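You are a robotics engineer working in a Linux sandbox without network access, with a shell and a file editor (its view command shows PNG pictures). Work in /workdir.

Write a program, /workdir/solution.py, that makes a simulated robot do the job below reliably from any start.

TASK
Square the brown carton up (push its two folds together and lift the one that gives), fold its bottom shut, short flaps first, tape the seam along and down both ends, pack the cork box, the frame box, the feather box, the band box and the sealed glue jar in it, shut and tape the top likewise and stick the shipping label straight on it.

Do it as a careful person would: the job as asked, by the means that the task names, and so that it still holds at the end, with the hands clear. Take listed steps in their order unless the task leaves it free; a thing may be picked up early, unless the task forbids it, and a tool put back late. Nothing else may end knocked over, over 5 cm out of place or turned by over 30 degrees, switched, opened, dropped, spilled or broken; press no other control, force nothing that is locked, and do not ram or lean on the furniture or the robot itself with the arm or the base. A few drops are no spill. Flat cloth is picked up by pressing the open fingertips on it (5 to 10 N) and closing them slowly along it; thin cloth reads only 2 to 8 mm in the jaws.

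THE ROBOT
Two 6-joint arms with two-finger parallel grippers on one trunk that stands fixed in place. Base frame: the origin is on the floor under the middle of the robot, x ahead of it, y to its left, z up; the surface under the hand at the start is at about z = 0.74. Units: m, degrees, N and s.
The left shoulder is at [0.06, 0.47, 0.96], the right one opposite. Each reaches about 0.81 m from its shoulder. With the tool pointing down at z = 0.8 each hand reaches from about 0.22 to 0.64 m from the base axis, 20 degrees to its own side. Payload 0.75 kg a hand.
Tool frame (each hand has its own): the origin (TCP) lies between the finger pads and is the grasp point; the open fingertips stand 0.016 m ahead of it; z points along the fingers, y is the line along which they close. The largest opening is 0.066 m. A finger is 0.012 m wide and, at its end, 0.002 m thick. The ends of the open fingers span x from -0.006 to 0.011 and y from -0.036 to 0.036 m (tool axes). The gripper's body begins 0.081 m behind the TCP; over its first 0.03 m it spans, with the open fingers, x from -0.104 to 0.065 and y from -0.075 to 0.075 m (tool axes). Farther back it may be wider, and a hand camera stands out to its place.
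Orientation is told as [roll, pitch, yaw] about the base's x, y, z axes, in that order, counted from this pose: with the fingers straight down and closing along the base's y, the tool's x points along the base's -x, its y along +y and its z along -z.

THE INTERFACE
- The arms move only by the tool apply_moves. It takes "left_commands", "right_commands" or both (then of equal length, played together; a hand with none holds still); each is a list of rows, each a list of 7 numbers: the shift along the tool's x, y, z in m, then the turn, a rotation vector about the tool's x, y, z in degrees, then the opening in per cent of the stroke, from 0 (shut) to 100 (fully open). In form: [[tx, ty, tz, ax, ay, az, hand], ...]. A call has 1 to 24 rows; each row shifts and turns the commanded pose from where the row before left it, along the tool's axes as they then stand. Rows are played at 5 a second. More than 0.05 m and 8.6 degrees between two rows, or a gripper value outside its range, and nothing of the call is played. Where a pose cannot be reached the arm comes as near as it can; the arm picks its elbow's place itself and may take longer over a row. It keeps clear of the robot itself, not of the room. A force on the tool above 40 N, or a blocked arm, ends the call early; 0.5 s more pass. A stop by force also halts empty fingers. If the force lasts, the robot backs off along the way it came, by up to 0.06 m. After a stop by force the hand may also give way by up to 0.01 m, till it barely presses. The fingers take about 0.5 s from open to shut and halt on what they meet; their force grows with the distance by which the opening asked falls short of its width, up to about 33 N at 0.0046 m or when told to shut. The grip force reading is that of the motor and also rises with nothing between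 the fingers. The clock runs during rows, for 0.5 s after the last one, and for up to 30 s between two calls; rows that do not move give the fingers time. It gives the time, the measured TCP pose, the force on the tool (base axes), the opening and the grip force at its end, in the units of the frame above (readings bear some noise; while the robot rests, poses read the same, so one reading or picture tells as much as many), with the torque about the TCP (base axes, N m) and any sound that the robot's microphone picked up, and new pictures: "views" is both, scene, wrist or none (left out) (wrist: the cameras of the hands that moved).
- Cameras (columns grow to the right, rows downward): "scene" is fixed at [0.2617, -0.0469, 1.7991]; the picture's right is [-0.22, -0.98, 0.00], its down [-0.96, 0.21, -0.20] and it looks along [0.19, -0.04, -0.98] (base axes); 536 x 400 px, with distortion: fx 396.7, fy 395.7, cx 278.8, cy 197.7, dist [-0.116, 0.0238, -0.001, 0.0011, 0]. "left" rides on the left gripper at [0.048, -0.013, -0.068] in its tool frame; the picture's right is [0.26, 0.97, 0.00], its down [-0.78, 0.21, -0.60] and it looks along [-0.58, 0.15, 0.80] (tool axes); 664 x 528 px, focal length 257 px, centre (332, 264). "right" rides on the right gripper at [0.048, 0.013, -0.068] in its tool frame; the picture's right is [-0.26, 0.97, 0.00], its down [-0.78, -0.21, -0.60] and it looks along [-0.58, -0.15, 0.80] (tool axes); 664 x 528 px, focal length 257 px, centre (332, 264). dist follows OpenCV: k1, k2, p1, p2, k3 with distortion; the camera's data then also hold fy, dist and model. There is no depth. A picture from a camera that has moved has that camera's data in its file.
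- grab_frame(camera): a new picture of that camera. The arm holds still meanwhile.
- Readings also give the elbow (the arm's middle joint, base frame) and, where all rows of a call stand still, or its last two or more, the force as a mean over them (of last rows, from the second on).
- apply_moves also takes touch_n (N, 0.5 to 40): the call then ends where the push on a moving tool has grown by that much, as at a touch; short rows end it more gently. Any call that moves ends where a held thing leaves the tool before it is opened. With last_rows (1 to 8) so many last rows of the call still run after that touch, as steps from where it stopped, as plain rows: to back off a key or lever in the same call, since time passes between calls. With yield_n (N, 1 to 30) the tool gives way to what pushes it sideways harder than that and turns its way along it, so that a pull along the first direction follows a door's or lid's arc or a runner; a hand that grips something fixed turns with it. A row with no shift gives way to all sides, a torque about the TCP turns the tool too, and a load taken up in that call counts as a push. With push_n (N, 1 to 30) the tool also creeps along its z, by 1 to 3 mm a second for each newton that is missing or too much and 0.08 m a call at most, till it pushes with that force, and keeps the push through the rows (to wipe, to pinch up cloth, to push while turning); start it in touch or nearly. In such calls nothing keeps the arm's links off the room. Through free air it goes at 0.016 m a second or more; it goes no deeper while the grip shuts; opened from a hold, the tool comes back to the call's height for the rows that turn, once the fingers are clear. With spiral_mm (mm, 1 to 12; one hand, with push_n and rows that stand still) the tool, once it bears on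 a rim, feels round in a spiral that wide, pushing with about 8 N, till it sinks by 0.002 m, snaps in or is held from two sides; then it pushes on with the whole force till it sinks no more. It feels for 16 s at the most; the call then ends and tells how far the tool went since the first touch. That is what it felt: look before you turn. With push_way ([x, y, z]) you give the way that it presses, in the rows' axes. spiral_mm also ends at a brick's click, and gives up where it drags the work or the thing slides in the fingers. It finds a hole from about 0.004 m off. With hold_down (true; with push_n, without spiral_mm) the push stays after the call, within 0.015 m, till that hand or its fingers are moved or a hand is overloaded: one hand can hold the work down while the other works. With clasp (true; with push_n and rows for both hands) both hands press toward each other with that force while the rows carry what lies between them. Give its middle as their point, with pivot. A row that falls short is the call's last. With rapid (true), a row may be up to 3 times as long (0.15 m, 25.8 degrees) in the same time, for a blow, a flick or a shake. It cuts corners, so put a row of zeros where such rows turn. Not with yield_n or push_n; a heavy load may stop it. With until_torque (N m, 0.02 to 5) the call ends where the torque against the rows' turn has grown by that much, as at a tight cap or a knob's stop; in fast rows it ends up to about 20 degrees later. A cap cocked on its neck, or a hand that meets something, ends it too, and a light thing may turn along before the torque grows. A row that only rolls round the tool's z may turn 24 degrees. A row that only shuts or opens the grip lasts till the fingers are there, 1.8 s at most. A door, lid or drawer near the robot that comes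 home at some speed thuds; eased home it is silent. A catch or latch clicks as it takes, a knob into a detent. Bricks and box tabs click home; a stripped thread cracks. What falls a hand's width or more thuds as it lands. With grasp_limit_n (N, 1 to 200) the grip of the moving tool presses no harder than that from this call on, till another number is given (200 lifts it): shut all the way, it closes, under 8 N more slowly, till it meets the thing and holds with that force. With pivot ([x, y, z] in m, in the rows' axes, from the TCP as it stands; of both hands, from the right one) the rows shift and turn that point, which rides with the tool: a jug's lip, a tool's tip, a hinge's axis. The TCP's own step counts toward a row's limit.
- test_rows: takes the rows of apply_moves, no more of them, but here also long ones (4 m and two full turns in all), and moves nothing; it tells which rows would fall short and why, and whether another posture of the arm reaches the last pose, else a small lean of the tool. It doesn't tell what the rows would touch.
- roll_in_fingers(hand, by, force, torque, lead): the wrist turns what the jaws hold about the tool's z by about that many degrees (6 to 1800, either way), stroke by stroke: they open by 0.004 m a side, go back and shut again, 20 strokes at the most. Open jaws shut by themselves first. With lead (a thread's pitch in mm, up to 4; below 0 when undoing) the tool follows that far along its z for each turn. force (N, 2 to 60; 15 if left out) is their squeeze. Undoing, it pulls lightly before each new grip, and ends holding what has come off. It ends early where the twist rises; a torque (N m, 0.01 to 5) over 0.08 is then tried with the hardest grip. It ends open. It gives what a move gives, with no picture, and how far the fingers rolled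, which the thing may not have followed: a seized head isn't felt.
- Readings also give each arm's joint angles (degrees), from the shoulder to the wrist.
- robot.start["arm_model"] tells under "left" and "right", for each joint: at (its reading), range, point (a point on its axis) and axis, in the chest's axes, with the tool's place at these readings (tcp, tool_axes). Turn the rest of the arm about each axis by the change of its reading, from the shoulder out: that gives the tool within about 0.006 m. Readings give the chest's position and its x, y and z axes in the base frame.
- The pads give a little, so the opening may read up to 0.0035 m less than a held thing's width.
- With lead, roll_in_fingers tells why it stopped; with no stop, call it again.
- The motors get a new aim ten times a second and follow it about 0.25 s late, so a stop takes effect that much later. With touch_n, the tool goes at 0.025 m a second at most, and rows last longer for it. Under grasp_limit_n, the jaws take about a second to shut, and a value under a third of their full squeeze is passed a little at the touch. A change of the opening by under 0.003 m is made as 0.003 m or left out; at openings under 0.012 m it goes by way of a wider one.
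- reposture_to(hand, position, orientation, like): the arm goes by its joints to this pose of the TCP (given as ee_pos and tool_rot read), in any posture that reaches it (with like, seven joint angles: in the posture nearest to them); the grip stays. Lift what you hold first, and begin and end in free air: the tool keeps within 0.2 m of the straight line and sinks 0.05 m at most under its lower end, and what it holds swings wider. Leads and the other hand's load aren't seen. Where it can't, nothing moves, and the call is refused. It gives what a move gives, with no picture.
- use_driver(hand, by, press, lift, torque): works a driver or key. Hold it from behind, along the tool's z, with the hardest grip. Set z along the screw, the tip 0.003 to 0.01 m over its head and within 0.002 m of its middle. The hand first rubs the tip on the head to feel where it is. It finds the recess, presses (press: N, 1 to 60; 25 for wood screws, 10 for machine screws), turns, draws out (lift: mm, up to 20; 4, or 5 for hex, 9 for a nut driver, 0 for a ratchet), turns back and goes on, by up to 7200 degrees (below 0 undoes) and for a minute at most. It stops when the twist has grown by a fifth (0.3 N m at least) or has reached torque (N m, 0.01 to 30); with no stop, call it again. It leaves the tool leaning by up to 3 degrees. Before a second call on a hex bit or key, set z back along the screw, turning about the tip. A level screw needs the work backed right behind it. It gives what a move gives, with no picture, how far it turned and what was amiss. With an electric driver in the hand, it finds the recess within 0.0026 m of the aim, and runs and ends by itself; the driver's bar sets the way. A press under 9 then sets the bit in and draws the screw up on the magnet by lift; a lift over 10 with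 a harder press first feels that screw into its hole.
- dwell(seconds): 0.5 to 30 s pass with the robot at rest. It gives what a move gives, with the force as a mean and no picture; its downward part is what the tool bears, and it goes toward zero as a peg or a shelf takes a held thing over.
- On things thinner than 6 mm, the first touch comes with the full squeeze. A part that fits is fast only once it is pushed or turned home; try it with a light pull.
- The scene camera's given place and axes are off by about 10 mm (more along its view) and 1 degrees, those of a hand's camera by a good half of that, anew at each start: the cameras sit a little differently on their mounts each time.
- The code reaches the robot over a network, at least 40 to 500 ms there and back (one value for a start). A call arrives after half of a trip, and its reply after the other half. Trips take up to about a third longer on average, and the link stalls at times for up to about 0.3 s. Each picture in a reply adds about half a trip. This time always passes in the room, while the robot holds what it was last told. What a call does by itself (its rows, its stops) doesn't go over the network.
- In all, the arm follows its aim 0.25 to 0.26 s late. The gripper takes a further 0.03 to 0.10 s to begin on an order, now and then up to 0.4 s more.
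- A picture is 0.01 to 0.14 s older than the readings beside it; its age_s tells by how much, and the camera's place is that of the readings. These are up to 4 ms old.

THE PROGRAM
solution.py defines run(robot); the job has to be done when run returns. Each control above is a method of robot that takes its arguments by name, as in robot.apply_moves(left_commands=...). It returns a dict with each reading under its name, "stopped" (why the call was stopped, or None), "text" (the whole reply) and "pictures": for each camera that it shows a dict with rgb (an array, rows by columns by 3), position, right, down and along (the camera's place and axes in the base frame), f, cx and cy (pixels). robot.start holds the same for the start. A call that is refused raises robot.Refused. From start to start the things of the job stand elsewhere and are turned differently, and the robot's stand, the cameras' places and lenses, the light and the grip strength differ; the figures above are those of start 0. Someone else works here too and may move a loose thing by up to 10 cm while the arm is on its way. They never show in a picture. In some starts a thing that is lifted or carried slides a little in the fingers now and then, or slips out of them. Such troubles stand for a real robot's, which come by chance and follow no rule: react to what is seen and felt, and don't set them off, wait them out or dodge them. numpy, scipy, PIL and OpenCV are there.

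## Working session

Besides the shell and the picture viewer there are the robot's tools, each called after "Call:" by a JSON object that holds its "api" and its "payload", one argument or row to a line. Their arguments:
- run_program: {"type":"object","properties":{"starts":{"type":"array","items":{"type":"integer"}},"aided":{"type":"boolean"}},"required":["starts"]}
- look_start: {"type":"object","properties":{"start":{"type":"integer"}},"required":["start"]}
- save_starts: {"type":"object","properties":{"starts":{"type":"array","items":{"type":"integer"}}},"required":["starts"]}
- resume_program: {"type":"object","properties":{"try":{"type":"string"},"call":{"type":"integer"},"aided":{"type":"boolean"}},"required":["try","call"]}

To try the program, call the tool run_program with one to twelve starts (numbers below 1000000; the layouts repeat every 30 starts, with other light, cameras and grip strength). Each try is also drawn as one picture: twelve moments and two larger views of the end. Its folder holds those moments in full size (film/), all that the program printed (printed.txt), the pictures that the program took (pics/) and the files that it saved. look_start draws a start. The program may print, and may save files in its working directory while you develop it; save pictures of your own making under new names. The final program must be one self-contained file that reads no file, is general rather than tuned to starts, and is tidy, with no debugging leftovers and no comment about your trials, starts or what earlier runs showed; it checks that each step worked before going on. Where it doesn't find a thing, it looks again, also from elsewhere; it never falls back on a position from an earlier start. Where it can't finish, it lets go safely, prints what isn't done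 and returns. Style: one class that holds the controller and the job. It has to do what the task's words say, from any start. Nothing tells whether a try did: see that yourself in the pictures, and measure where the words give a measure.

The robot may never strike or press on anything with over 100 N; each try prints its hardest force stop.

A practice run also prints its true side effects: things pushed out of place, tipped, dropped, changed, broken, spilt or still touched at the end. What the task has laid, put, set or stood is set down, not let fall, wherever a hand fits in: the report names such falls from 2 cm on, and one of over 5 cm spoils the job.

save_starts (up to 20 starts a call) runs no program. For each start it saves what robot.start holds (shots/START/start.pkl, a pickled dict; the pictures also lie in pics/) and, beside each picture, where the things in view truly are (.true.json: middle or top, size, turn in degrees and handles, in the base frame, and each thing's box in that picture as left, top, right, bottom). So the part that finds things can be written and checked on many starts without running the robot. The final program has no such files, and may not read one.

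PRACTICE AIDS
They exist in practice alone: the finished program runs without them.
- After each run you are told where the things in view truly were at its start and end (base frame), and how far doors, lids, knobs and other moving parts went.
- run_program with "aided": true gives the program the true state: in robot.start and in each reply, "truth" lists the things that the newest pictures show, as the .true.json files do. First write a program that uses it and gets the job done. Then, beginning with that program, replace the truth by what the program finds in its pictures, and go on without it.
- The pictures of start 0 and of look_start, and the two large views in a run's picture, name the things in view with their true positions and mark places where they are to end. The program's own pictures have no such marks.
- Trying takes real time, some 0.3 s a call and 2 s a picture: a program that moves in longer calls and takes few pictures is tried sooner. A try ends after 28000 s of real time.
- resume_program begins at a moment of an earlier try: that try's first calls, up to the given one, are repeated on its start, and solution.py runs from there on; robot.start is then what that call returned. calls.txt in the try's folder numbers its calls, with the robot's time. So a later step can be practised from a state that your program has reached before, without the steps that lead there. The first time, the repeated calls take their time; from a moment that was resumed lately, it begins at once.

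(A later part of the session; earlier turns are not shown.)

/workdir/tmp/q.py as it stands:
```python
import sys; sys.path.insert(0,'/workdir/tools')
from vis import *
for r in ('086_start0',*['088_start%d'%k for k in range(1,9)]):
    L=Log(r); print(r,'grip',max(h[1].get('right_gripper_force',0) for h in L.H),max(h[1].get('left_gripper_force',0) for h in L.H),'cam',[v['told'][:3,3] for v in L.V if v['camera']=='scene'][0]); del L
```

```bash
cd /workdir && cat src/50_vision.py src/60_goods.py src/dev.py
```

```text
    # ------------------------------------------------------------------ seeing

    def look(self, *cameras):
        """New views from cameras, taken with the arms at rest."""
        hands = [hand for hand in HANDS if hand in cameras]
        if hands:
            self.play({hand: [self.goal(hand)] for hand in hands}, views='both' if 'scene' in cameras else 'wrist')
        pictures = (self.reply if hands else self.robot.grab_frame(camera='scene'))['pictures']
        views = []
        for camera in cameras:
            shot = pictures[camera]
            told = axes(vec(*shot['along']), vec(*shot['down']), shot['position'])
            views.append(self.situate({
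                'camera': camera, 'rgb': np.asarray(shot['rgb'], np.uint8), 'lens': vec(*shot.get('dist', [0] * 5)),
                'matrix': np.array([[shot['f'], 0, shot['cx'] - 0.5],
                                    [0, shot.get('fy', shot['f']), shot['cy'] - 0.5], [0, 0, 1]]),
                'told': told if camera == 'scene' else np.linalg.solve(self.read_pose(camera), told),
                'read': {hand: self.joints(hand) - self.offset[hand] for hand in HANDS},
                'gaps': {hand: self.gap(hand) for hand in HANDS}}))
        return views

    def camera_pose(self, view):
        camera = view['camera']
        pose = view['told'] @ self.mount[camera]
        if camera == 'scene':
            return pose
        return self.base[camera] @ forward(camera, view['read'][camera] + self.offset[camera])[0] @ pose

    def situate(self, view):
        """Adds the camera's true pose, its colour balance and the arms' places to a view."""
        arms = [arm_spheres(hand, (view['read'][hand] + self.offset[hand])[None], hand_spheres(view['gaps'][hand]))
                for hand in HANDS]
        centres, radii = np.vstack([arm[0][0] for arm in arms]), 1.3 * np.hstack([arm[1] for arm in arms]) + 0.006
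        pose = self.camera_pose(view)
        outside = norm(centres - pose[:3, 3]) > radii + 0.01
        return {**view, 'pose': pose, 'gains': self.gains[view['camera']], 'arms': (centres[outside], radii[outside])}

    def aim_camera(self, hand, target, azimuth, slope=55, away=0.28):
        """Brings a hand's camera to where it sees a point clear of the fingers, looking about that way."""
        sight = vec(-0.15, 0.05 * SIDE[hand], 1)
        poses, costs = [], []
        for swing, rise, stretch, roll in itertools.product((0, 25, -25, 50, -50, 80, -80), (0, 12, -12, -24),
                                                            (1, 1.3, 1.7), range(-90, 91, 30)):
            pose = shift(target) @ pointing(azimuth + swing, slope + rise, roll) @ shift(-away * stretch * Z)
            poses.append([pose @ np.linalg.inv(axes(sight, Y, (0.048, -0.012 * SIDE[hand], -0.068)))])
            costs.append(0.1 * abs(swing) + 0.2 * abs(rise) + 12 * (stretch - 1) + 0.02 * abs(roll))
        self.move(hand, poses[self.choose(hand, poses, np.array(costs), enough=30)[0]][0], STROKE)

    def calibrate(self):
        """Finds the joints' offsets and the cameras' true places from many views of the table."""
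        self.park(*HANDS)
        views = self.look('scene')
        for hand in HANDS:
            room, postures = self.gauge(hand), []
            while len(postures) < 13:
                point = self.random.uniform((0.28, -0.1, 0.94), (0.55, 0.45, 1.1)) * (1, SIDE[hand], 1)
                target = self.random.uniform((0.45, -0.2, 0.76), (0.7, 0.15, 0.76))
                roll = self.random.uniform(-30, 30) + 14 * (len(postures) - 6)
                q = self.posture(hand, axes(target - point, Y, point) @ turn(Z, roll) @ turn(Y, 25), 1)
                if self.leeway(hand, q) > 14 and room(q[None]).min() > 0.05:
                    postures.append(q)
            for q in postures:
                self.travel(hand, q)
                views += self.look(hand)
            self.park(hand)
        points = self.adjust(views)
        for camera in self.gains:
            pixels = np.vstack([view['rgb'][tinted(view, 'table') > 0.5] for view in views if view['camera'] == camera])
            self.gains[camera] = TABLE_GREEN / pixels.mean(0)
        return [self.situate({key: view[key] for key in view if key != 'table'}) for view in views], points

    def adjust(self, views):
        """Fits the arms' and cameras' errors to the features that the views share; gives the features' places."""
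        seen_in, track, rays = feature_tracks(views)
        arm = np.r_[1, 1, 1, 2, 2, 3, [0.005] * 3, [0.6] * 3, [0.003] * 3, 0.4, 0.4, 0]
        spread = np.r_[arm, arm, 0.01, 0.01, 0.02, 1, 1, 1]

        def solve(x, weights):
            errors = x * spread
            for hand, (offset, mount, base) in zip(HANDS, errors[:36].reshape(2, 3, 6)):
                self.offset[hand], self.mount[hand] = offset, motion(mount)
                self.base[hand] = shift(shoulder(hand)) @ motion(base) @ shift(-shoulder(hand))
            self.mount['scene'] = motion(errors[36:])
            return triangulate(np.array([self.camera_pose(view) for view in views])[seen_in], track, rays, weights)

        x, weights = np.zeros(len(spread)), np.ones(len(track))
        for tolerance in 0.004 * vec(30, 20, 10, 6, 4, 3, 2, 1.5, 1, 1, 1, 1):
            for _ in range(4):
                _, miss, depth = solve(x, weights)
                trust = 1 / (1 + (norm(miss) / tolerance) ** 2)
                weights = (trust / np.maximum(depth, 0.1)) ** 2
            scale, miss = trust[:, None] / (1.5 * tolerance), solve(x, weights)[1]
            slopes = np.array([((solve(x + 0.01 * e, weights)[1] - miss) * scale).ravel() * 100 for e in np.eye(len(x))])
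            x -= np.linalg.solve(slopes @ slopes.T + np.eye(len(x)), slopes @ (miss * scale).ravel() + x)
        points, miss, _ = solve(x, weights)
        if np.median(norm(miss)) > 0.003:
            raise RuntimeError('the views do not agree on where the cameras are')
        return points[np.bincount(track, norm(miss) < 0.003) >= 4]

    def fit(self, name, views, pose, spread, frame=None, reaches=(0.03, 0.02, 0.012, 0.006, 0.004, 0.003)):
        """Fits a thing's outline to views; gives the share of it that is confirmed, its pose and its bends.

        `spread` tells how far each of these may be off: shift and turn in `frame`, then the carton's bends.
        """
        spread = np.pad(np.asarray(spread, float), (0, 15 - len(spread)))
        free = np.flatnonzero(spread)
        frame = shift(pose[:3, 3]) if frame is None else frame
        inner, others = np.linalg.solve(frame, pose), self.obstacles([name])

        def model(x):
            step = np.zeros(15)
            step[free] = x * spread[free]
            moved, bends = frame @ motion(step) @ inner, self.bends + step[6:]
            return {colour: moved @ boxes for colour, boxes in self.parts(name, bends).items()}, moved, bends

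        x, share = np.zeros(len(free)), 0.0
        samples = {colour: edge_points(boxes, 0.009 if name in (CARTON, GUN) else 0.005)
                   for colour, boxes in self.parts(name).items() if colour}
        for reach in reaches:
            parts, nudged = model(x)[0], [model(x + 0.001 * e)[0] for e in np.eye(len(x))]
            normal, pull, confirmed, total = np.eye(len(x)), -x, 0, 8
            for colour, (index, places, _) in samples.items():
                screens = np.concatenate([others, *(boxes for key, boxes in parts.items() if key != colour)])
                moved = np.array([on_boxes(other[colour], index, places) for other in nudged])
                for view in views:
                    chosen, pixels, normals = outline(view, parts[colour], samples[colour], screens)
                    if len(chosen) < 4:
                        continue
                    size = norm(moved[0, chosen] - view['pose'][:3, 3]).mean() / view['matrix'][0, 0]
                    span = int(np.clip(reach / size, 3, 40))
                    miss, clarity = nearest_edges(view, colour, pixels, normals, span)
                    slopes = ((project(view, moved[:, chosen]) - pixels) * normals).sum(-1) * 1000
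                    weights = np.where(clarity > 0.2, clarity, 0) / (1 + (3 * miss / span) ** 2) ** 2 * 2 / span
                    normal, pull = normal + (slopes * weights) @ slopes.T, pull + slopes @ (weights * miss)
                    confirmed += ((clarity > 0.2) & (np.abs(miss) < max(1.3, 0.002 / size))).sum()
                    total += len(chosen)
            x, share = x + np.linalg.solve(normal, pull), confirmed / total
        return (share, *model(x)[1:])

    def search(self, name, views, stance, yaws, spread):
        """The best fit of a thing anywhere on the table; `stance` is its pose over the origin before any yaw."""
        parts, scores = self.parts(name), np.zeros((len(yaws), *GRID.shape[:2]))
        for colour in filter(None, parts):
            votes = top_view(views, colour, (stance @ parts[colour])[:, 2, 3].mean(), np.array(self.fixtures))
            for score, yaw in zip(scores, yaws):
                inside = footprint(turn(Z, yaw) @ stance @ parts[colour])
                ring = cv2.dilate(inside, np.ones((7, 7))) - inside
                score += cv2.filter2D(votes, -1, inside / inside.sum() - ring / ring.sum(), borderType=0)
        scores[:, (GRID[..., 0] < self.edges[0] - 0.02) | (GRID[..., 1] > self.edges[1] + 0.02)] = 0
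        best = (0.0, None, None)
        for _ in range(6):
            k, i, j = np.unravel_index(scores.argmax(), scores.shape)
            scores[max(k - 2, 0):k + 3, norm(GRID - GRID[i, j]) < 0.04] = 0
            scores[:, norm(GRID - GRID[i, j]) < 0.04] *= 0.7
            share, pose, bends = self.fit(name, views, shift(GRID[i, j]) @ turn(Z, yaws[k]) @ stance, spread)
            far_off = norm((pose - self.place.get(name, pose))[:2, 3]) > 0.15
            best = max(best, (share - 0.15 * far_off, pose, bends), key=first)
            if best[0] > 0.7 or scores.max() < 0.15:
                break
        return best

    def resting(self, attitude):
        """The carton's pose when it rests on the table over the origin."""
        corners = [apply(box, CORNERS) for box in attitude @ self.body(CARTON)]
        return raised(attitude, self.table - np.min(corners, (0, 1))[2])

    def stances(self, name):
        """The ways in which a thing may rest on the table, each with the yaws that tell its poses apart."""
        if name == CARTON and name in self.place:
            others = ((0, np.arange(40, 220, 10)), (90, np.arange(-180, 180, 10)), (180, np.arange(-150, 30, 10)))
            return [(shift(self.place[name][:3, 3] * (-1, -1, 0)) @ self.place[name], np.arange(-60, 61, 10)),
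                    *((self.resting(turn(X, angle)), yaws) for angle, yaws in others
                      if self.bends[0] > 20 and not self.packed and abs(cos(angle) - self.place[name][2, 2]) > 0.03
                      and (angle < 180 or self.bends[5] > 45))]
        rest = shift((self.table + RESTING[name]) * Z)
        if name == CARTON:
            return [(rest @ turn(X, 90), np.arange(-170, 0, 10))]
        yaws = {GUN: np.arange(-180, 180, 10), JAR: np.zeros(1)}.get(name, np.arange(-90, 90, 10))
        return [(rest, bearing(self.place.get(name, rest)[:3, 0]) + yaws)]

    def find(self, name, views, spread=ON_TABLE):
        """Brings a thing's place up to date from views, wherever it now is; tells whether it was seen."""
        found = self.fit(name, views, self.place[name], spread) if name in self.place else (0.0,)
        for k, (stance, yaws) in enumerate(self.stances(name)):
            if found[0] < (0.4 if k else 0.6):
                found = max(found, self.search(name, views, stance, yaws, spread), key=first)
        if found[0] >= 0.5:
            _, self.place[name], self.bends = found
            if name == LABEL:
                self.place[FEEDER] = self.place[LABEL]
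        return found[0] >= 0.5

    def see(self, name, cameras=('scene', *HANDS), spread=ON_TABLE):
        """Looks at a thing, if need be from elsewhere; tells how far it is from where it was thought to be."""
        before = self.place.get(name, np.eye(4))
        if self.find(name, self.look(*cameras), spread):
            step = between(before, self.place[name])
            return norm(step[:3]) + 0.001 * norm(step[3:]) * (name != JAR)
        free = [hand for hand in HANDS if not (self.force[hand].any() or self.clamped(hand))]
        self.stand_back(*free)
        views = self.look('scene')
        for hand, target in itertools.product(free, (vec(0.42, 0, 0), vec(0.48, 0.28, 0))):
            self.aim_camera(hand, target * (1, SIDE[hand], 1) + self.table * Z, -45 * SIDE[hand], away=0.35)
            views += self.look(hand)
            self.park(hand)
        if not self.find(name, views, spread):
            raise RuntimeError(f'the {name} is not to be seen')
        return np.inf

    def review(self):
        """Checks from above that the loose things are still where they were."""
        views = self.look('scene')
        for name in (GUN, LABEL, *GOODS):
            if name not in self.packed and not self.holds(name):
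                points = wireframe(self.place[name] @ self.body(name))
                if in_sight(views[0], points, self.obstacles([name])).mean() > 0.7:
                    if self.fit(name, views, self.place[name], np.multiply(ON_TABLE, 0.001), reaches=(0.008,))[0] < 0.35:
                        self.find(name, views)

    def survey(self):
        """Calibrates, then finds the table and everything on it."""
        views, points = self.calibrate()
        self.unknown = []
        names = (CARTON, LABEL, GUN, *GOODS)
        missing = [name for name in names if not self.find(name, views, (0.03, 0.03, 0.01, 0, 0, 15))]
        if len(missing) == len(names):
            raise RuntimeError('nothing is to be seen on the table')
        self.table = np.percentile([self.place[n][2, 3] - RESTING[n] for n in names if n not in missing], 70)
        for name in self.place:
            self.place[name][2, 3] = self.table + RESTING.get(name, RESTING[LABEL])
        green = top_view(views, 'table', self.table, self.obstacles()) > 0.5
        self.edges = vec(GRID[green.sum(1) > 30, 0, 0].min(), GRID[0, green.sum(0) > 20, 1].max())
        self.fence_off(points[(np.abs(points - (0.78, -0.1, self.table + 0.19)) < (0.22, 0.5, 0.1)).all(1)])
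        for name in missing:
            self.see(name)
        self.fixtures.append(block((0.5, self.place[GUN][1, 3] - 0.36, self.table), (0.6, 0.4, 0.16)))

    def fence_off(self, points):
        """Makes an obstacle of the board that stands behind the work, from the features on it."""
        if len(points) < 15:
            return
        terms = np.c_[np.ones(len(points)), points[:, 1:]]
        plane = vec(np.median(points[:, 0]), 0, 0)
        for tolerance in np.geomspace(0.06, 0.01, 12):
            trust = 1 / (1 + ((terms @ plane - points[:, 0]) / tolerance) ** 2)
< truncated 89 characters >one)[0]
        right, left = np.percentile(points[trust > 0.5, 1], (2, 98)) + (-0.08, 0.03)
        middle = vec(0, (right + left) / 2, self.table + 0.13)
        middle[0] = plane @ (1, *middle[1:])
        self.fixtures.append(axes(vec(1, *-plane[1:]), Y, middle) @ block(0.05 * Z, (0.32, left - right, 0.1)))

    # ------------------------------------------------------------------ carrying things

    def pick(self, hand, name, grasp, width, limit=14):
        """Takes a thing up with the tool at `grasp` in its frame; False if it is no longer where it was."""
        self.move(hand, raised(self.place[name] @ grasp, 0.07), STROKE)
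        if self.see(name, (hand, 'scene')) > 0.015:
            return False
        self.go(hand, raised(self.place[name] @ grasp, 0.04), 0.008)
        self.trim(hand)
        if self.see(name, (hand,)) > 0.015:
            return False
        self.go(hand, raised(self.place[name] @ grasp, 0.033), 0.004)
        self.go(hand, self.place[name] @ grasp, 0.006)
        self.grip(hand, 0, grasp_limit_n=limit)
        if abs(self.gap(hand) + 0.001 - width) > 0.005:
            self.grip(hand, STROKE, grasp_limit_n=200)
            self.go_by(hand, 0.07 * Z)
            return False
        self.held[hand] = name, np.linalg.inv(grasp)
        if name != GUN:
            self.go_by(hand, 0.06 * Z, 0.01)
        return True

    def check_grip(self, hand, *cameras):
        """Sees how a thing has slid between the pads; tells whether it was seen there."""
        name, grip = self.held[hand]
        views = self.look(*cameras or [hand])
        if self.has_lost(hand):
            raise RuntimeError(f'the {name} slipped out of the fingers')
        tool, share = self.tool(hand), 0.0
        slide, droops, slips = (0.004, (0, -6, -12, 6), GUN_SLIPS) if name == GUN else (0.01, (0,), (0,))
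        for k, slip in enumerate(slips):
            for droop in droops if k == 0 or share < 0.55 else ():
                found = self.fit(name, views, tool @ turn(Y, droop) @ grip @ shift(slip),
                                 (slide, 0.0005, slide, 0.5, 10, 0.5), tool)
                if found[0] > share + 0.03 * bool(k):
                    share, pose, _ = found
        if share > 0.4:
            self.held[hand] = name, np.linalg.solve(tool, pose)
        self.trace('grip %.2f %s' % (share, (between(grip, self.held[hand][1]) * np.repeat([1e3, 1], 3)).round()), name)
        return share > 0.4

    def holding_at(self, hand, pose):
        """The tool pose that brings the held thing to a pose."""
        return pose @ np.linalg.inv(self.held[hand][1])

    def let_go(self, hand, opening=STROKE):
        name = self.held[hand][0]
        self.place[name] = self.pose_of(name)
        del self.held[hand]
        self.grip(hand, opening, grasp_limit_n=200)

    def put(self, hand, pose):
        """Sets the held thing down on the table."""
        self.move(hand, self.holding_at(hand, raised(pose, 0.06)))
        self.check_grip(hand, 'scene', hand)
        self.lower(hand, pose)

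    def lower(self, hand, pose):
        name = self.held[hand][0]
        self.go(hand, self.holding_at(hand, raised(pose, 0.018)), 0.01)
        self.trim(hand)
        self.go(hand, self.holding_at(hand, pose), 0.005)
        self.let_go(hand)
        self.place[name] = pose
        self.go_by(hand, 0.07 * Z, 0.015)
        self.see(name, (hand, 'scene'))

    def plan_carry(self, hand, name, poses, costs):
        """The cheapest way for a hand to bring one of the goods to one of the poses.

        Gives the cost, the tool's pose on the thing before and after the fingers square it, its width and the pose.
        """
        size, options = self.size[name], []
        yaws = range(0, 360, 20) if name == JAR else range(0, 360, 90 if size[0] < 0.061 else 180)
        for yaw, slope, (lean, twist) in itertools.product(yaws, (90, 80, 70, 60, 50, 42),
                                                           ((0, 0), (13, 0), (-13, 0), (0, 18), (0, -18))):
            width = size[0] if yaw % 180 == 90 else size[1]
            if not (lean or twist) or width < 0.056 and name != JAR:
                tip = (0.008 + 0.0004 * abs(lean) - size[2] / 2) * Z + 0.01 * cos(slope) * heading(yaw)
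                grasp = tip_at(tip, pointing(yaw, slope))
                options.append((0.05 * abs(80 - slope) + 3 * (width > 0.058) + 80 * width * bool(lean or twist),
                                turn(heading(yaw), lean) @ turn(Z, twist) @ grasp, grasp, width))
        margins = np.minimum(self.margins(hand, self.place[name] @ [option[1] for option in options], [name]), 9)
        ranked = [(cost - min(margin, 8 * margin - 28), *rest)
                  for margin, (cost, *rest) in zip(margins, options) if margin > -1]
        best = (np.inf, None, None, None, None)
        for cost, taking, grasp, width in sorted(ranked, key=first)[:4] if len(poses) else ():
            paths = np.stack([raised(poses @ grasp, height) for height in np.linspace(0, 0.07, 4)], 1)
            k, margin = self.choose(hand, paths, costs, STROKE, [name], enough=9)
            if margin > 2:
                best = min(best, (cost + costs[k] - margin, taking, grasp, width, poses[k]), key=first)
        return best

    def free_places(self, name, spot, keep_out=(), within=1.0):
        """The poses in which one of the goods could stand on the table, and what each costs."""
        cells = GRID[::4, ::4].reshape(-1, 3)
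        cells = cells[(norm(cells[:, :2] - spot) < within) & (cells[:, 0] < 0.62)]
        rest = (self.table + self.size[name][2] / 2) * Z
        boxes = np.array([*self.obstacles([name]), *keep_out, self.place[LABEL] @ block(0.01 * X, (0.19, 0.15, 0.2)),
                          self.place[GUN] @ block((-0.2, 0.0315, 0), (0.3, 0.115, 0.2))])
        poses, costs = [], []
        for yaw in range(0, 360, 30):
            points = cells[:, None] + rest + wireframe(turn(Z, yaw) @ self.body(name))
            room = distance(points, boxes).min((1, 2))
            inside = (points[..., 0].min(1) > self.edges[0]) & (points[..., 1].max(1) < self.edges[1])
            for cell, spare in zip(cells[inside & (room > 0.008)], room[inside & (room > 0.008)]):
                poses.append(shift(cell + rest) @ turn(Z, yaw))
                costs.append(40 * norm(cell[:2] - spot) + 150 * max(cell[0] - 0.54, 0) - 250 * min(spare, 0.03))
        return np.reshape(poses, (-1, 4, 4)), np.array(costs)

    def ferry(self, name, spot, keep_out, onward=None):
        """Moves one of the goods to the free place nearest to a spot; tells whether there was a way.

        With `onward` grasps, it has to be a place from which the right hand can take it with one of them.
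        """
        for _ in range(4):
            poses, costs = self.free_places(name, spot, keep_out, 1 if onward is None else 0.16)
            if onward is not None:
                suited = self.margins(RIGHT, poses[:, None] @ onward[::len(onward) // 2], [name, LEFT]).max(1) > 9
                poses, costs = poses[suited], costs[suited]
            plans = {hand: self.plan_carry(hand, name, poses, costs) for hand in HANDS}
            hand = min(plans, key=lambda hand: plans[hand][0])
            _, taking, grasp, width, pose = plans[hand]
            if grasp is None:
                return False
            self.park(OTHER[hand])
            if self.pick(hand, name, taking, width):
                self.held[hand] = name, np.linalg.inv(grasp)
                self.put(hand, pose)
                return True
        raise RuntimeError(f'the {name} cannot be picked up')

    def put_aside(self, hand):
        """Sets one of the goods down on the nearest free place."""
        name = self.held[hand][0]
        poses, costs = self.free_places(name, self.place[name][:2, 3])
        paths = np.stack([self.holding_at(hand, raised(poses, height)) for height in (0, 0.03, 0.06)], 1)
        self.put(hand, poses[self.choose(hand, paths, costs, STROKE, enough=12)[0]])

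    def in_the_way(self, boxes, room=0.0):
        return [name for name in GOODS if name not in self.packed
                and distance(wireframe(self.place[name] @ self.body(name)), np.array(boxes)).min() < room]

    def hand_room(self, pose, opening):
        """Boxes round those parts of a hand that come low enough to meet the goods."""
        spheres = hand_spheres(opening)
        return [block(centre, [2 * radius + 0.02] * 3) for centre, radius
                in zip(apply(pose, spheres[:, :3]), spheres[:, 3]) if centre[2] - radius < self.table + 0.05]

    def make_room(self, boxes):
        """Moves the goods that stand in the boxes aside."""
        for _ in range(8):
            self.park(*HANDS)
            self.review()
            names = sorted(self.in_the_way(boxes), key=lambda name: -self.place[name][1, 3])
            if not any(self.ferry(name, vec(0.38, 0.16), boxes) for name in names):
                break
        if self.in_the_way(boxes, -0.02):
            raise RuntimeError('there is no room to work on the table')


import pickle, time, traceback, zlib, resource
np.set_printoptions(precision=3, suppress=True, linewidth=200)
F = lambda v, k=1: ','.join('%.0f' % (x * k) for x in v)
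TRUE = {CARTON: 'brown carton', GUN: 'red tape gun', JAR: 'sealed glue jar'}


class Spy:
    def __init__(s, robot):
        s.r, s.start, s.Refused, s.n, s.T, s.hist = robot, robot.start, robot.Refused, 0, {}, []

    def __getattr__(s, name):
        def call(**k):
            r = getattr(s.r, name)(**k); s.n += 1
            if r.get('truth'): s.T = {t['name']: t for t in r['truth']}
            s.hist.append((s.n, {a: b for a, b in r.items() if a != 'pictures'}, dict(s.P.aim), [f.name for f in traceback.extract_stack()][-8:]))
            x = [l[:160] for l in r['text'].split('\n') if not l.startswith(('time_s', 'left_', 'right_', 'chest', 'left joints allow', 'right joints allow', 'stops so far', 'heard: rip'))]
            if x and name != 'grab_frame': print('  NOTE', s.n, *x)
            return r
        return call


class Dev(CartonPacker):
    sh = np.zeros(3); views = []; fits = []; marks = {}

    def true_carton(s):
        T = {k.replace('brown carton ', ''): t for k, t in s.robot.T.items() if 'brown carton' in k}
        a = [180 - t['now'] if k == 'back wall' else t['now'] for k, t in T.items() if 'wall' in k]
        if len(T) < 4 or not a: return None
        d, o = vec(cos(a[0]), 0, sin(a[0])), vec(sin(a[0]), 0, -cos(a[0])); A, P = [], []
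        W = {'front': -.075 * d - .00175 * Z, 'back': .075 * d + .00175 * Z, 'left': -.105 * X - .00175 * o, 'right': .105 * X + .00175 * o}
        for k, t in T.items():
            w = k.split()
            if k == 'brown carton': A.append(W['front']); P.append(t['centre'])
            elif w[-1] == 'wall': A.append(W[w[0]]); P.append(t['centre'])
            elif w[-1] == 'flap': A.append(W[w[0]] + Y * (.0505 if w[0] in ('front', 'back') else .047) * (1 if w[1] == 'top' else -1)); P.append(t['pivot'])
        A, P = np.array(A), np.array(P); R = Rotation.align_vectors(P - P.mean(0), A - A.mean(0))[0].as_matrix()
        return P.mean(0) - R @ A.mean(0) + s.sh, R, a[0], ' '.join(k[0] + k.split()[1][0] + '%.0f' % t['now'] for k, t in sorted(T.items(), key=lambda x: x[0].split()[1:2]) if 'flap' in k and abs(t['now']) > 2)

    def err(s, name):
        p = s.pose_of(name)
        if name == CARTON:
            t = s.true_carton()
            if not t: return '?'
            return f'at {F(t[0], 1e3)}/{bearing(t[1][:, 0]):.0f} nz{np.degrees(np.arcsin(t[1][2, 1])):.0f} err {F(p[:3, 3] - t[0], 1e3)}/{wrap(bearing(p[:3, 0]) - bearing(t[1][:, 0]), 180):.1f} sq {t[2]:.0f}({s.bends[0]:.0f}) {t[3]}'
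        t = s.robot.T.get(TRUE.get(name, name))
        if not t: return '?'
        if name == LABEL: return f"yaw {t['yaw'] + 90:.0f}({bearing(p[:3, 0]):.1f}) off {F((vec(*t['centre']) + s.sh - p[:3, 3]) @ p[:3, :3], 1e3)} tilt{t['tilt']} {t['foot_top_z']}"
        return f"err {F(apply(p, vec(-.1405, .0495, 0) * (name == GUN)) - t['centre'] - s.sh, 1e3)}/{wrap(bearing(p[:3, 0]) - t['yaw'], 90) * (name != JAR):.0f}" + f" tilt{t['tilt']}" * bool(t['tilt'])

    def trace(s, tag='', name=CARTON):
        if not isinstance(s.robot, Spy): return
        if tag == 'MISHAP': import sys; tag += ' ' + ' '.join(f'{f.name}:{f.lineno}' for f in traceback.extract_tb(sys.exc_info()[2])[1:])
        if s.err(name) == '?' and 'truth' in s.robot.start: s.robot.grab_frame(camera='scene')
        print(' ', s.robot.n, tag, s.err(name), *[h[0] + ' e' + F(s.tool(h)[:3, 3] - s.goal(h)[:3, 3], 1e3) + ' F' + F(s.reply[h + '_ft_force']) for h in HANDS if abs(s.goal(h)[1, 3]) < .55])

    def look(s, *c):
        V = super().look(*c)
        for v in V: v['id'] = len(s.views); s.views.append({**v, 'n': s.robot.n, 'rgb': cv2.imencode('.png', v['rgb'])[1], 'truth': s.robot.T})
        return V

    def state(s): return pickle.dumps({k: v for k, v in s.__dict__.items() if k not in ('robot', 'reply')})

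    def fit(s, name, views, *a, **k):
        r = super().fit(name, views, *a, **k); s.share = r[0]
        s.fits.append((s.robot.n, name, [v['id'] for v in views], a, k, r, s.state())); return r

    def see(s, name, *a, **k):
        n = len(s.fits); r = super().see(name, *a, **k)
        print(' ', s.robot.n, 'see', name[:5], 'sh%.2f x%d d%.0f' % (s.share, len(s.fits) - n, r * 1e3), s.err(name)); return r

    def survey(s):
        super().survey(); T = {k: t for v in s.views for k, t in v['truth'].items()}
        if T:
            s.sh = np.mean([s.place[n][:3, 3] - T[TRUE.get(n, n)]['centre'] for n in (*GOODS, LABEL)], 0); s.robot.T = T
            print('  sh', F(s.sh, 1e3), 'edges', s.edges, *[n[:3] + ' ' + s.err(n) for n in s.place if n != FEEDER])


def run(robot):
    spy = Spy(robot); spy.P = P = Dev(spy); k0 = 0
    if globals().get('STATE'):
        k0, spy.n, st = pickle.loads(zlib.decompress(STATE)); P.__dict__.update(pickle.loads(st))
    try:
        if 'main' in globals(): k0 = k = main(P) or 99
        for k, (what, step) in list(enumerate(P.steps()))[k0:]:
            P.marks[k] = (k, spy.n, P.state())
            if k >= globals().get('STOP', 99): break
            print('STEP', k, what, 'call', spy.n, time.strftime('%X'), 'cpu %d' % time.process_time(), 'pics', len(P.views)); P.attempt(step) if globals().get('RETRY') else step()
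        else: P.marks[k + 1] = (k + 1, spy.n, P.state()); print('ALL DONE', spy.n)
    except Exception as e:
        print('ERR', spy.n, repr(e)[:200], [f'{f.name}:{f.lineno}' for f in traceback.extract_tb(e.__traceback__)][1:])
    print('END', time.strftime('%X'), 'cpu %d' % time.process_time(), 'pics', len(P.views), 'MB', resource.getrusage(0).ru_maxrss >> 10, 'gripN', max(h[1].get('right_gripper_force', 0) for h in spy.hist)); pickle.dump(P.marks, open('marks.pkl', 'wb')); pickle.dump((P.views, P.fits, spy.hist), open('log.pkl', 'wb')); print(' ' * 2500)
```

```bash
cd /workdir && sed 's/ *$//' runs/100_start23/printed.txt | awk '/^STEP 10/,0' | cut -c1-220 | head -60; echo; sed 's/ *$//' runs/100_start24/printed.txt | awk '/^STEP 12/,/^STEP 14/' | cut -c1-220 | head -50
```

```text
STEP 10 pack the frame box call 555 22:57:54 cpu 91 pics 195
  560 see frame sh0.85 x1 d0 err -0,1,-0/0
  563 see frame sh0.88 x1 d0 err -0,1,-0/0
  NOTE 568 heard: thud stopped in row 18 (left hand): the held thing left the tool; the commanded pose is now the measured one
Mishap: a move ended early (stopped in row 18 (left hand): the held thing left the tool; the commanded pose is now the measured one).
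  568 MISHAP pack:2094 <genexpr>:2094 ferry:1276 put:1201 move:865 travel:854 play:643 send:662 at 380,-187,793/-82 nz90 err -5,1,-1/0.5 sq 90(94) lb90 fb90 bb90 ft-27 l e0,0,0 F-2,3,0
  575 see carto sh0.69 x1 d7 at 380,-188,793/-82 nz90 err 2,1,-1/0.4 sq 90(91) bt-30
  586 see frame sh0.92 x1 d3 err 1,-0,-0/1
  589 see frame sh0.89 x1 d0 err 0,-0,-0/1
  595 grip 0.89 [ 2.  0.  1.  0. -0. -0.] err 1,-1,-2/1 l e1,-0,3 F-4,8,-0
  601 see frame sh0.89 x1 d2 err 1,-1,-0/0
  607 see frame sh0.87 x1 d1 err 1,-1,-0/0
  610 see frame sh0.88 x1 d0 err 1,-1,-0/0
  617 see carto sh0.71 x1 d4 at 380,-187,793/-82 nz90 err 0,-0,-0/-0.5 sq 90(93) fb90 lb90 rb90 bb90 ft-27 bt-30
  620 grip 0.80 [ 1.  0. -2.  0.  2.  0.] err 2,-1,-2/0 tilt2 r e0,-0,0 F1,2,4
  622 down err 2,-1,-2/1 tilt1 r e1,-0,-0 F1,-0,2
  625 fit 0.88 err 1,0,-1/1 tilt3 r e2,-1,-1 F0,0,-5
STEP 11 fold the short top flaps call 626 23:00:24 cpu 99 pics 221
  627 see carto sh0.64 x1 d0 at 380,-187,793/-82 nz90 err 1,-0,0/-0.5 sq 90(93) fb90 rb90 lb90 ft-27 bt-30
  629 see carto sh0.70 x1 d3 at 380,-187,793/-82 nz90 err 3,0,1/0.4 sq 90(91) bb90 bt-30 ft-27
  637 see carto sh0.76 x1 d2 at 389,-129,793/-37 nz90 err 2,-0,0/0.2 sq 90(90) bb90 lb90 bt-30 ft-27
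  640 see carto sh0.72 x1 d1 at 390,-129,793/-37 nz90 err 2,-0,-1/0.1 sq 90(91) bb90 rb90 bt-30 ft-27
  646 see carto sh0.79 x1 d2 at 390,-129,793/-37 nz90 err 1,-2,-0/0.0 sq 90(91) bb90 rb90 bt-29
  647 short at 391,-131,793/-37 nz90 err -1,0,-0/0.6 sq 90(91) lb90 bb90 bt-29 lt29 l e-5,-1,1 F-9,13,1 r e1,-2,0 F-2,-3,0
  652 pinch at 393,-128,794/-38 nz90 err -2,-3,-1/1.8 sq 90(91) lb90 bb90 lt144 bt-29 l e1,-3,5 F6,-13,0 r e-0,2,1 F-4,2,-0
  656 fold 87 score 105 k1 at 393,-128,793/-38 nz90 err 2,-0,0/0.6 sq 90(90) lb90 bt-29 lt86 ft-27 l e1,1,2 F2,-4,-2 r e-1,0,1 F4,2,-2
  659 see carto sh0.80 x1 d1 at 393,-128,793/-38 nz90 err 2,-1,-1/0.4 sq 90(90) fb90 lb90 ft-27 lt86 bt-29
  664 see carto sh0.79 x1 d1 at 392,-129,793/-38 nz90 err 3,-0,-1/0.1 sq 90(91) fb90 lb90 ft-26 lt86 bt-29
  665 short at 387,-129,793/-40 nz90 err 8,0,-1/1.7 sq 90(91) fb90 rb90 lb90 ft-26 rt22 lt86 bt-29 l e-2,-2,-0 F-8,7,1 r e7,-7,4 F14,2,0
  NOTE 668 stopped in row 3 (right hand): the held thing left the tool; the commanded pose is now the measured one
  NOTE 670 stopped in row 3 (right hand): the held thing left the tool; the commanded pose is now the measured one
  672 pinch at 383,-130,793/-41 nz90 err 13,1,-1/3.3 sq 90(91) rb90 fb90 bb90 rt154 ft-26 lt86 l e-4,-3,-0 F-0,-0,-0 r e-3,4,2 F-8,-3,5
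  676 fold 94 score 53 k3 at 382,-130,793/-41 nz90 err 2,-1,0/0.5 sq 90(91) rb90 fb90 ft-26 rt93 lt86 bt-29 l e-0,1,-2 F2,-1,-4 r e-1,1,-2 F2,2,-4
STEP 12 shut and tape the top call 676 23:03:27 cpu 101 pics 241
  682 see carto sh0.82 x1 d1 at 382,-130,793/-41 nz90 err 2,-0,-0/0.3 sq 90(91) bb90 rb90 bt-29 ft-26 lt86 rt93
  687 near at 387,-128,793/-41 nz90 err -2,-2,-0/0.2 sq 90(91) bb90 rb90 lb90 bt90 rt93 lt90 l e3,0,3 F1,2,4 r e1,1,-0 F3,4,7
  695 see carto sh0.81 x1 d4 at 387,-128,793/-41 nz90 err 1,-0,-0/0.5 sq 90(91) lt91 bt90 ft90 rt93
  697 see tape  sh0.83 x1 d0 err 9,0,-0/0
  700 see tape  sh0.71 x1 d2 err 9,1,-0/0
  NOTE 706 heard: thud stopped in row 19 (right hand): the held thing left the tool; the commanded pose is now the measured one
Mishap: a move ended early (stopped in row 19 (right hand): the held thing left the tool; the commanded pose is now the measured one).
  706 MISHAP seal:1952 lay_tape:1910 tape_far_end:1850 move:865 travel:854 play:643 send:662 at 387,-128,793/-41 nz90 err 1,-0,-0/0.5 sq 90(91) lt90 bt90 ft90 rt93 l e0,0,0 F-2,5,5 r e0,0,0 F-3,-1,-2
  714 see carto sh0.75 x1 d1 ?
Mishap: the right hand has no room to work.
  719 MISHAP seal:1951 take_gun:1795 gun_twist:1784 best:797 at 386,-128,793/-41 nz90 err 1,-0,-1/0.3 sq 90(91) lt90 bt90 ft90 rt93 l e-1,-1,4 F1,-2,20
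  724 see carto sh0.77 x1 d1 ?
Mishap: the right hand has no room to work.
  729 MISHAP seal:1951 take_gun:1795 gun_twist:1784 best:797 at 386,-128,793/-41 nz90 err 1,-0,-1/0.2 sq 90(90) lt90 bt90 ft90 rt93 l e-2,-1,4 F1,-5,21
  734 see carto sh0.79 x1 d1 ?
Mishap: the right hand has no room to work.
  739 MISHAP seal:1951 take_gun:1795 gun_twist:1784 best:797 at 386,-127,793/-41 nz90 err 2,-0,-2/0.2 sq 90(91) lt90 ft90 bt90 rt93 l e-1,-1,5 F2,-3,22
ERR 743 RuntimeError('the right hand has no room to work') ['attempt:2254', 'seal:1951', 'take_gun:1795', 'gun_twist:1784', 'best:797']
END 23:06:57 cpu 104 pics 256 MB 744 gripN 30.9


STEP 12 shut and tape the top call 636 23:00:04 cpu 114 pics 228
  641 see carto sh0.80 x1 d2 at 383,-135,792/-40 nz90 err 2,-0,-1/0.4 sq 88(93) bb90 rb90 bt-28 ft-27 lt90 rt88
  646 near at 386,-131,792/-41 nz90 err -0,-4,-1/1.1 sq 88(93) bb90 rb90 bt90 rt90 lt90 l e2,1,2 F-3,7,4 r e2,1,0 F5,3,7
  654 see carto sh0.91 x1 d5 at 386,-131,792/-41 nz90 err 1,0,-1/0.5 sq 88(93) lt90 bt90 ft90 rt90
  656 see tape  sh0.82 x1 d0 err 7,0,-0/0
  659 see tape  sh0.69 x1 d1 err 6,0,-0/0
  666 grip 0.62 [ 1.  1.  1. -1. -0.  0.] err 3,1,-3/6 tilt90 l e-3,-3,3 F2,-10,24 r e-0,-0,-3 F-8,-3,-7
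  667 see carto sh0.85 x1 d2 at 386,-131,792/-41 nz90 err -0,-0,-1/1.2 sq 88(93) lt90 bt90 ft90 rt90
  670 wall err 3,1,-3/2 tilt90 l e-3,-3,3 F3,-10,24 r e2,-0,1 F10,2,-4
  677 grip 0.57 [  6.   2. -12.  -0.   4.   1.] err 3,-0,-2/-5 tilt95 l e-3,-3,3 F2,-10,24 r e-0,1,4 F9,4,-2
  680 top err 4,0,-2/-9 tilt91 l e-2,-3,3 F4,-13,20 r e-0,1,-1 F6,2,17
  681 top err 4,0,-3/-1 tilt90 l e-2,-3,3 F2,-10,21 r e-0,-2,-1 F8,3,8
  688 edge at 386,-131,792/-41 nz90 err -0,-0,-1/1.2 sq 88(93) ft90 lt90 rt90 bt90 l e2,-0,3 F9,-10,26 r e1,0,-1 F1,-2,10
  695 near err 5,-2,-1/1 tilt89 l e2,-0,3 F9,-10,25 r e3,-2,0 F-5,9,-2
  NOTE 697 heard: snap, rip, snap, rip, snap
  707 grip 0.69 [  3.  -0. -11.  -0.   4.  -0.] err 8,2,-1/-0 tilt8
  NOTE 708 stopped in row 7 (right hand): the held thing left the tool; the commanded pose is now the measured one
Mishap: a move ended early (stopped in row 7 (right hand): the held thing left the tool; the commanded pose is now the measured one).
  709 MISHAP seal:1954 put_gun_back:1814 lower:1207 go:689 play:643 send:662 ?
  717 see carto sh0.63 x1 d4 ?
  722 tape [0.93 1.   0.93] [93. 87. 90. 87. 90. 91. 90. 91. 90.] at 386,-131,792/-41 nz90 err 3,-2,-1/0.6 sq 88(93) rt90 lt90 bt90 ft90 l e-0,-0,1 F1,0,3 r e0,-1,-1 F-8,-0,-1
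STEP 13 lay the label on call 722 23:05:30 cpu 120 pics 251
  723 see carto sh0.68 x1 d0 at 386,-131,792/-41 nz90 err 3,-2,-1/0.5 sq 88(93) rt90 lt90 bt90 ft90
  726 see shipp sh0.96 x1 d1 yaw -10(-9.9) off -0,0,0 tilt0 [0.814, 0.816]
  730 shut yaw -10(-9.9) off 1,-1,8 tilt0 [0.815, 0.83] l e1,-2,3 F-8,7,10
  736 see carto sh0.70 x1 d1 at 386,-131,792/-41 nz90 err 2,-2,-1/0.1 sq 88(93) rt90 ft90 lt90 bt90
  738 grip 0.96 [-1.  1.  1. -0. -1.  0.] yaw -42(-40.2) off -11,-0,-30 tilt40 [0.878, 0.947] l e-1,-0,-2 F0,0,-3 r e-1,-0,-0 F-14,-6,-3
  756 free yaw -42(-40.8) off -1,0,1 tilt0 [0.844, 0.845] l e2,1,-0 F3,-8,-4 r e-1,-0,0 F-1,0,-4
STEP 14 rub the label down call 756 23:07:12 cpu 120 pics 258
```

```bash
cd /workdir && ls runs/100_start23 runs/100_start23/film | head -40; cat tools/pic.py; cat tools/q.py; cat tools/vis.py; grep -l "heard: thud" runs/*/printed.txt | tr '\n' ' '
```

```text
runs/100_start23:
calls.txt
film
film.png
log.pkl
marks.pkl
pics
printed.txt
solution.py

runs/100_start23/film:
00_0s.png
01_563s.png
02_1063s.png
03_1262s.png
04_1375s.png
05_1503s.png
06_1582s.png
07_1634s.png
08_1701s.png
09_1768s.png
10_1879s.png
11_1932s.png
"""pic.py run:call[cams]... : logged views (cams: letters of s,l,r); env S = height"""
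import sys; sys.path.insert(0,'/workdir/tools')
from vis import *
import re
S=int(os.environ.get('S',300)); ims=[]; logs={}
for a in sys.argv[1:]:
    if ':' in a: run,a=a.split(':')
    n,c=re.match(r'(\d+)(\w*)',a).groups(); L=logs[run]=logs.get(run) or Log(run)
    for i,v in enumerate(L.V):
        if v['n']==int(n) and v['camera'][0] in (c or 'slr'):
            im=L.view(i)['rgb']
            if v['camera']=='scene' and not os.environ.get('WIDE'): im=im[100:320,170:445]
            ims.append(cv2.resize(im,(S*5//4,S),interpolation=cv2.INTER_AREA if len(im)>S else cv2.INTER_CUBIC))
sheet(ims,min(len(ims),int(os.environ.get('C',1500//(S*5//4)))))
"""q.py run first last hand: joints, aims and notes"""
import sys; sys.path.insert(0,'/workdir/tools')
from vis import *
L=Log(sys.argv[1]); h=dict(l=LEFT,r=RIGHT)[sys.argv[4]]
for n,r,aim,st in L.H:
    if int(sys.argv[2])<=n<=int(sys.argv[3]) and h+'_ee_pos' in r:
        print(n,'/'.join(s for s in st if s not in('call','send','play','run','attempt'))[-28:],np.int32(np.array(r[h+'_ee_pos'])*1e3),np.int32(np.delete(r[h+'_joint angles'],2)),'aim',np.int32(aim[h]),'F',np.int32(r[h+'_ft_force']),*re.findall(r'\(row.*|stopped in row \d+',r['text']))
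import sys,pickle,time,os,glob; sys.path.insert(0,'/workdir/tmp')
from core import *
np.set_printoptions(precision=3,suppress=True,linewidth=200)
def overlay(P,v,names,crop=None,size=400,full=False):
    S=3; im=cv2.resize(v['rgb'],None,fx=S,fy=S,interpolation=cv2.INTER_CUBIC); A=[]
    for n in names:
        parts={c:P.pose_of(n)@b for c,b in P.parts(n).items()}
        for c,b in parts.items():
            if not c: continue
            sm=edge_points(b,.005); scr=np.concatenate([P.obstacles([n]),*(x for k,x in parts.items() if k!=c)])
            if full: q=on_boxes(b,*sm[:2]); px=project(v,q[in_sight(v,q,np.concatenate([scr,b]))])
            else: i,px,nr=outline(v,b,sm,scr)
            A+=list(px)
            for p in px: cv2.circle(im,tuple(np.int32((p+.5)*S)),1,(0,255,255),-1)
    if crop and len(A):
        A=np.array(A); m=(A.min(0)+A.max(0))/2*S; r=np.ptp(A,axis=0).max()/2*S+30; k=size/2/r
        return cv2.warpAffine(cv2.GaussianBlur(im,(0,0),max(.01,.4/k-.3)),np.array([[k,0,size/2-k*m[0]],[0,k,size/2-k*m[1]]]),(size,size))
    return cv2.resize(im,(size,size) if crop else (size,size*4//5),interpolation=cv2.INTER_AREA)
def sheet(ims,cols):
    ims=ims+[0*ims[0]]*(-len(ims)%cols); cv2.imwrite('/workdir/tmp/a.png',np.vstack([np.hstack(ims[i:i+cols]) for i in range(0,len(ims),cols)])[...,::-1])
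class Log:
    """a run's log: views (decoded, situated), fits, history"""
    def __init__(s,run):
        s.d=glob.glob(f'/workdir/runs/{run}')[0]; s.V,s.F,s.H=pickle.load(open(s.d+'/log.pkl','rb'))
    def view(s,i): v=dict(s.V[i]); v['rgb']=cv2.imdecode(v['rgb'],1); return v
    def packer(s,n,k=-1):
        f=[f for f in s.F if f[0]<=n][k]; P=CartonPacker.__new__(CartonPacker); P.__dict__.update(pickle.loads(f[6])); P.reply=[h for h in s.H if h[0]<=n][-1][1]; return P,f
    def show(s,n,crop=True,size=400,full=False,k=-1):
        P,f=s.packer(n,k); P.place[f[1]]=f[5][1]; P.bends=f[5][2]; P.held={h:x for h,x in P.held.items() if x[0]!=f[1]}
        return [overlay(P,s.view(i),[f[1]],crop,size,full) for i in f[2]]
if __name__=='__main__':
    L=Log(sys.argv[1]); S=int(os.environ.get('S',360)); ims=[i for n in sys.argv[2:] for i in L.show(int(n),not os.environ.get('WIDE'),S,bool(os.environ.get('FULL')),int(os.environ.get('K',-1)))]; sheet(ims,min(len(ims),1500//S))
runs/074_start7/printed.txt runs/100_start23/printed.txt 
```

```bash
cd /workdir && WIDE=1 S=500 python3 tools/pic.py 100_start23:695s 714s; python3 tools/q.py 100_start23 700 707 r | cut -c1-200
```

```text
700 pick/see/see/look/look [ 431 -647  801] [-38  21 129  93  28  52] aim [-37  22 129  91  27  48] F [ 4 -4 -4]
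701 seal/take_gun/pick/go [ 432 -645  795] [-38  23 129  95  28  50] aim [-37  23 128  93  28  46] F [-1  0  2]
702 seal/take_gun/pick/go [ 435 -646  764] [-38  29 128 104  29  39] aim [-37  30 128 103  28  34] F [-4  2  4]
703 seal/take_gun/pick/grip [ 435 -647  763] [-38  29 128 105  29  38] aim [-37  30 128 103  28  34] F [-3  1  2]
704 <module>/seal/take_gun [ 449 -636  931] [-23  16  92   1  71 152] aim [-23  17  91   0  71 147] F [ 0  0 -8]
705 ape/tape_far_end/move/travel [ 557 -413 1143] [-3  1 85 34 53  3] aim [ 14   9  92  44  44 -55] F [ 2  0 -7]
706 ape/tape_far_end/move/travel [ 540 -291 1205] [  8  -1  86  48  45 -64] aim [ 14   9  92  44  44 -55] F [-3  0 -2] stopped in row 19
707 o_safely/clear_hand/withdraw [ 540 -291 1205] [  8  -1  86  48  45 -64] aim [  9   0  86  47  44 -68] F [-2  0 -1]
```

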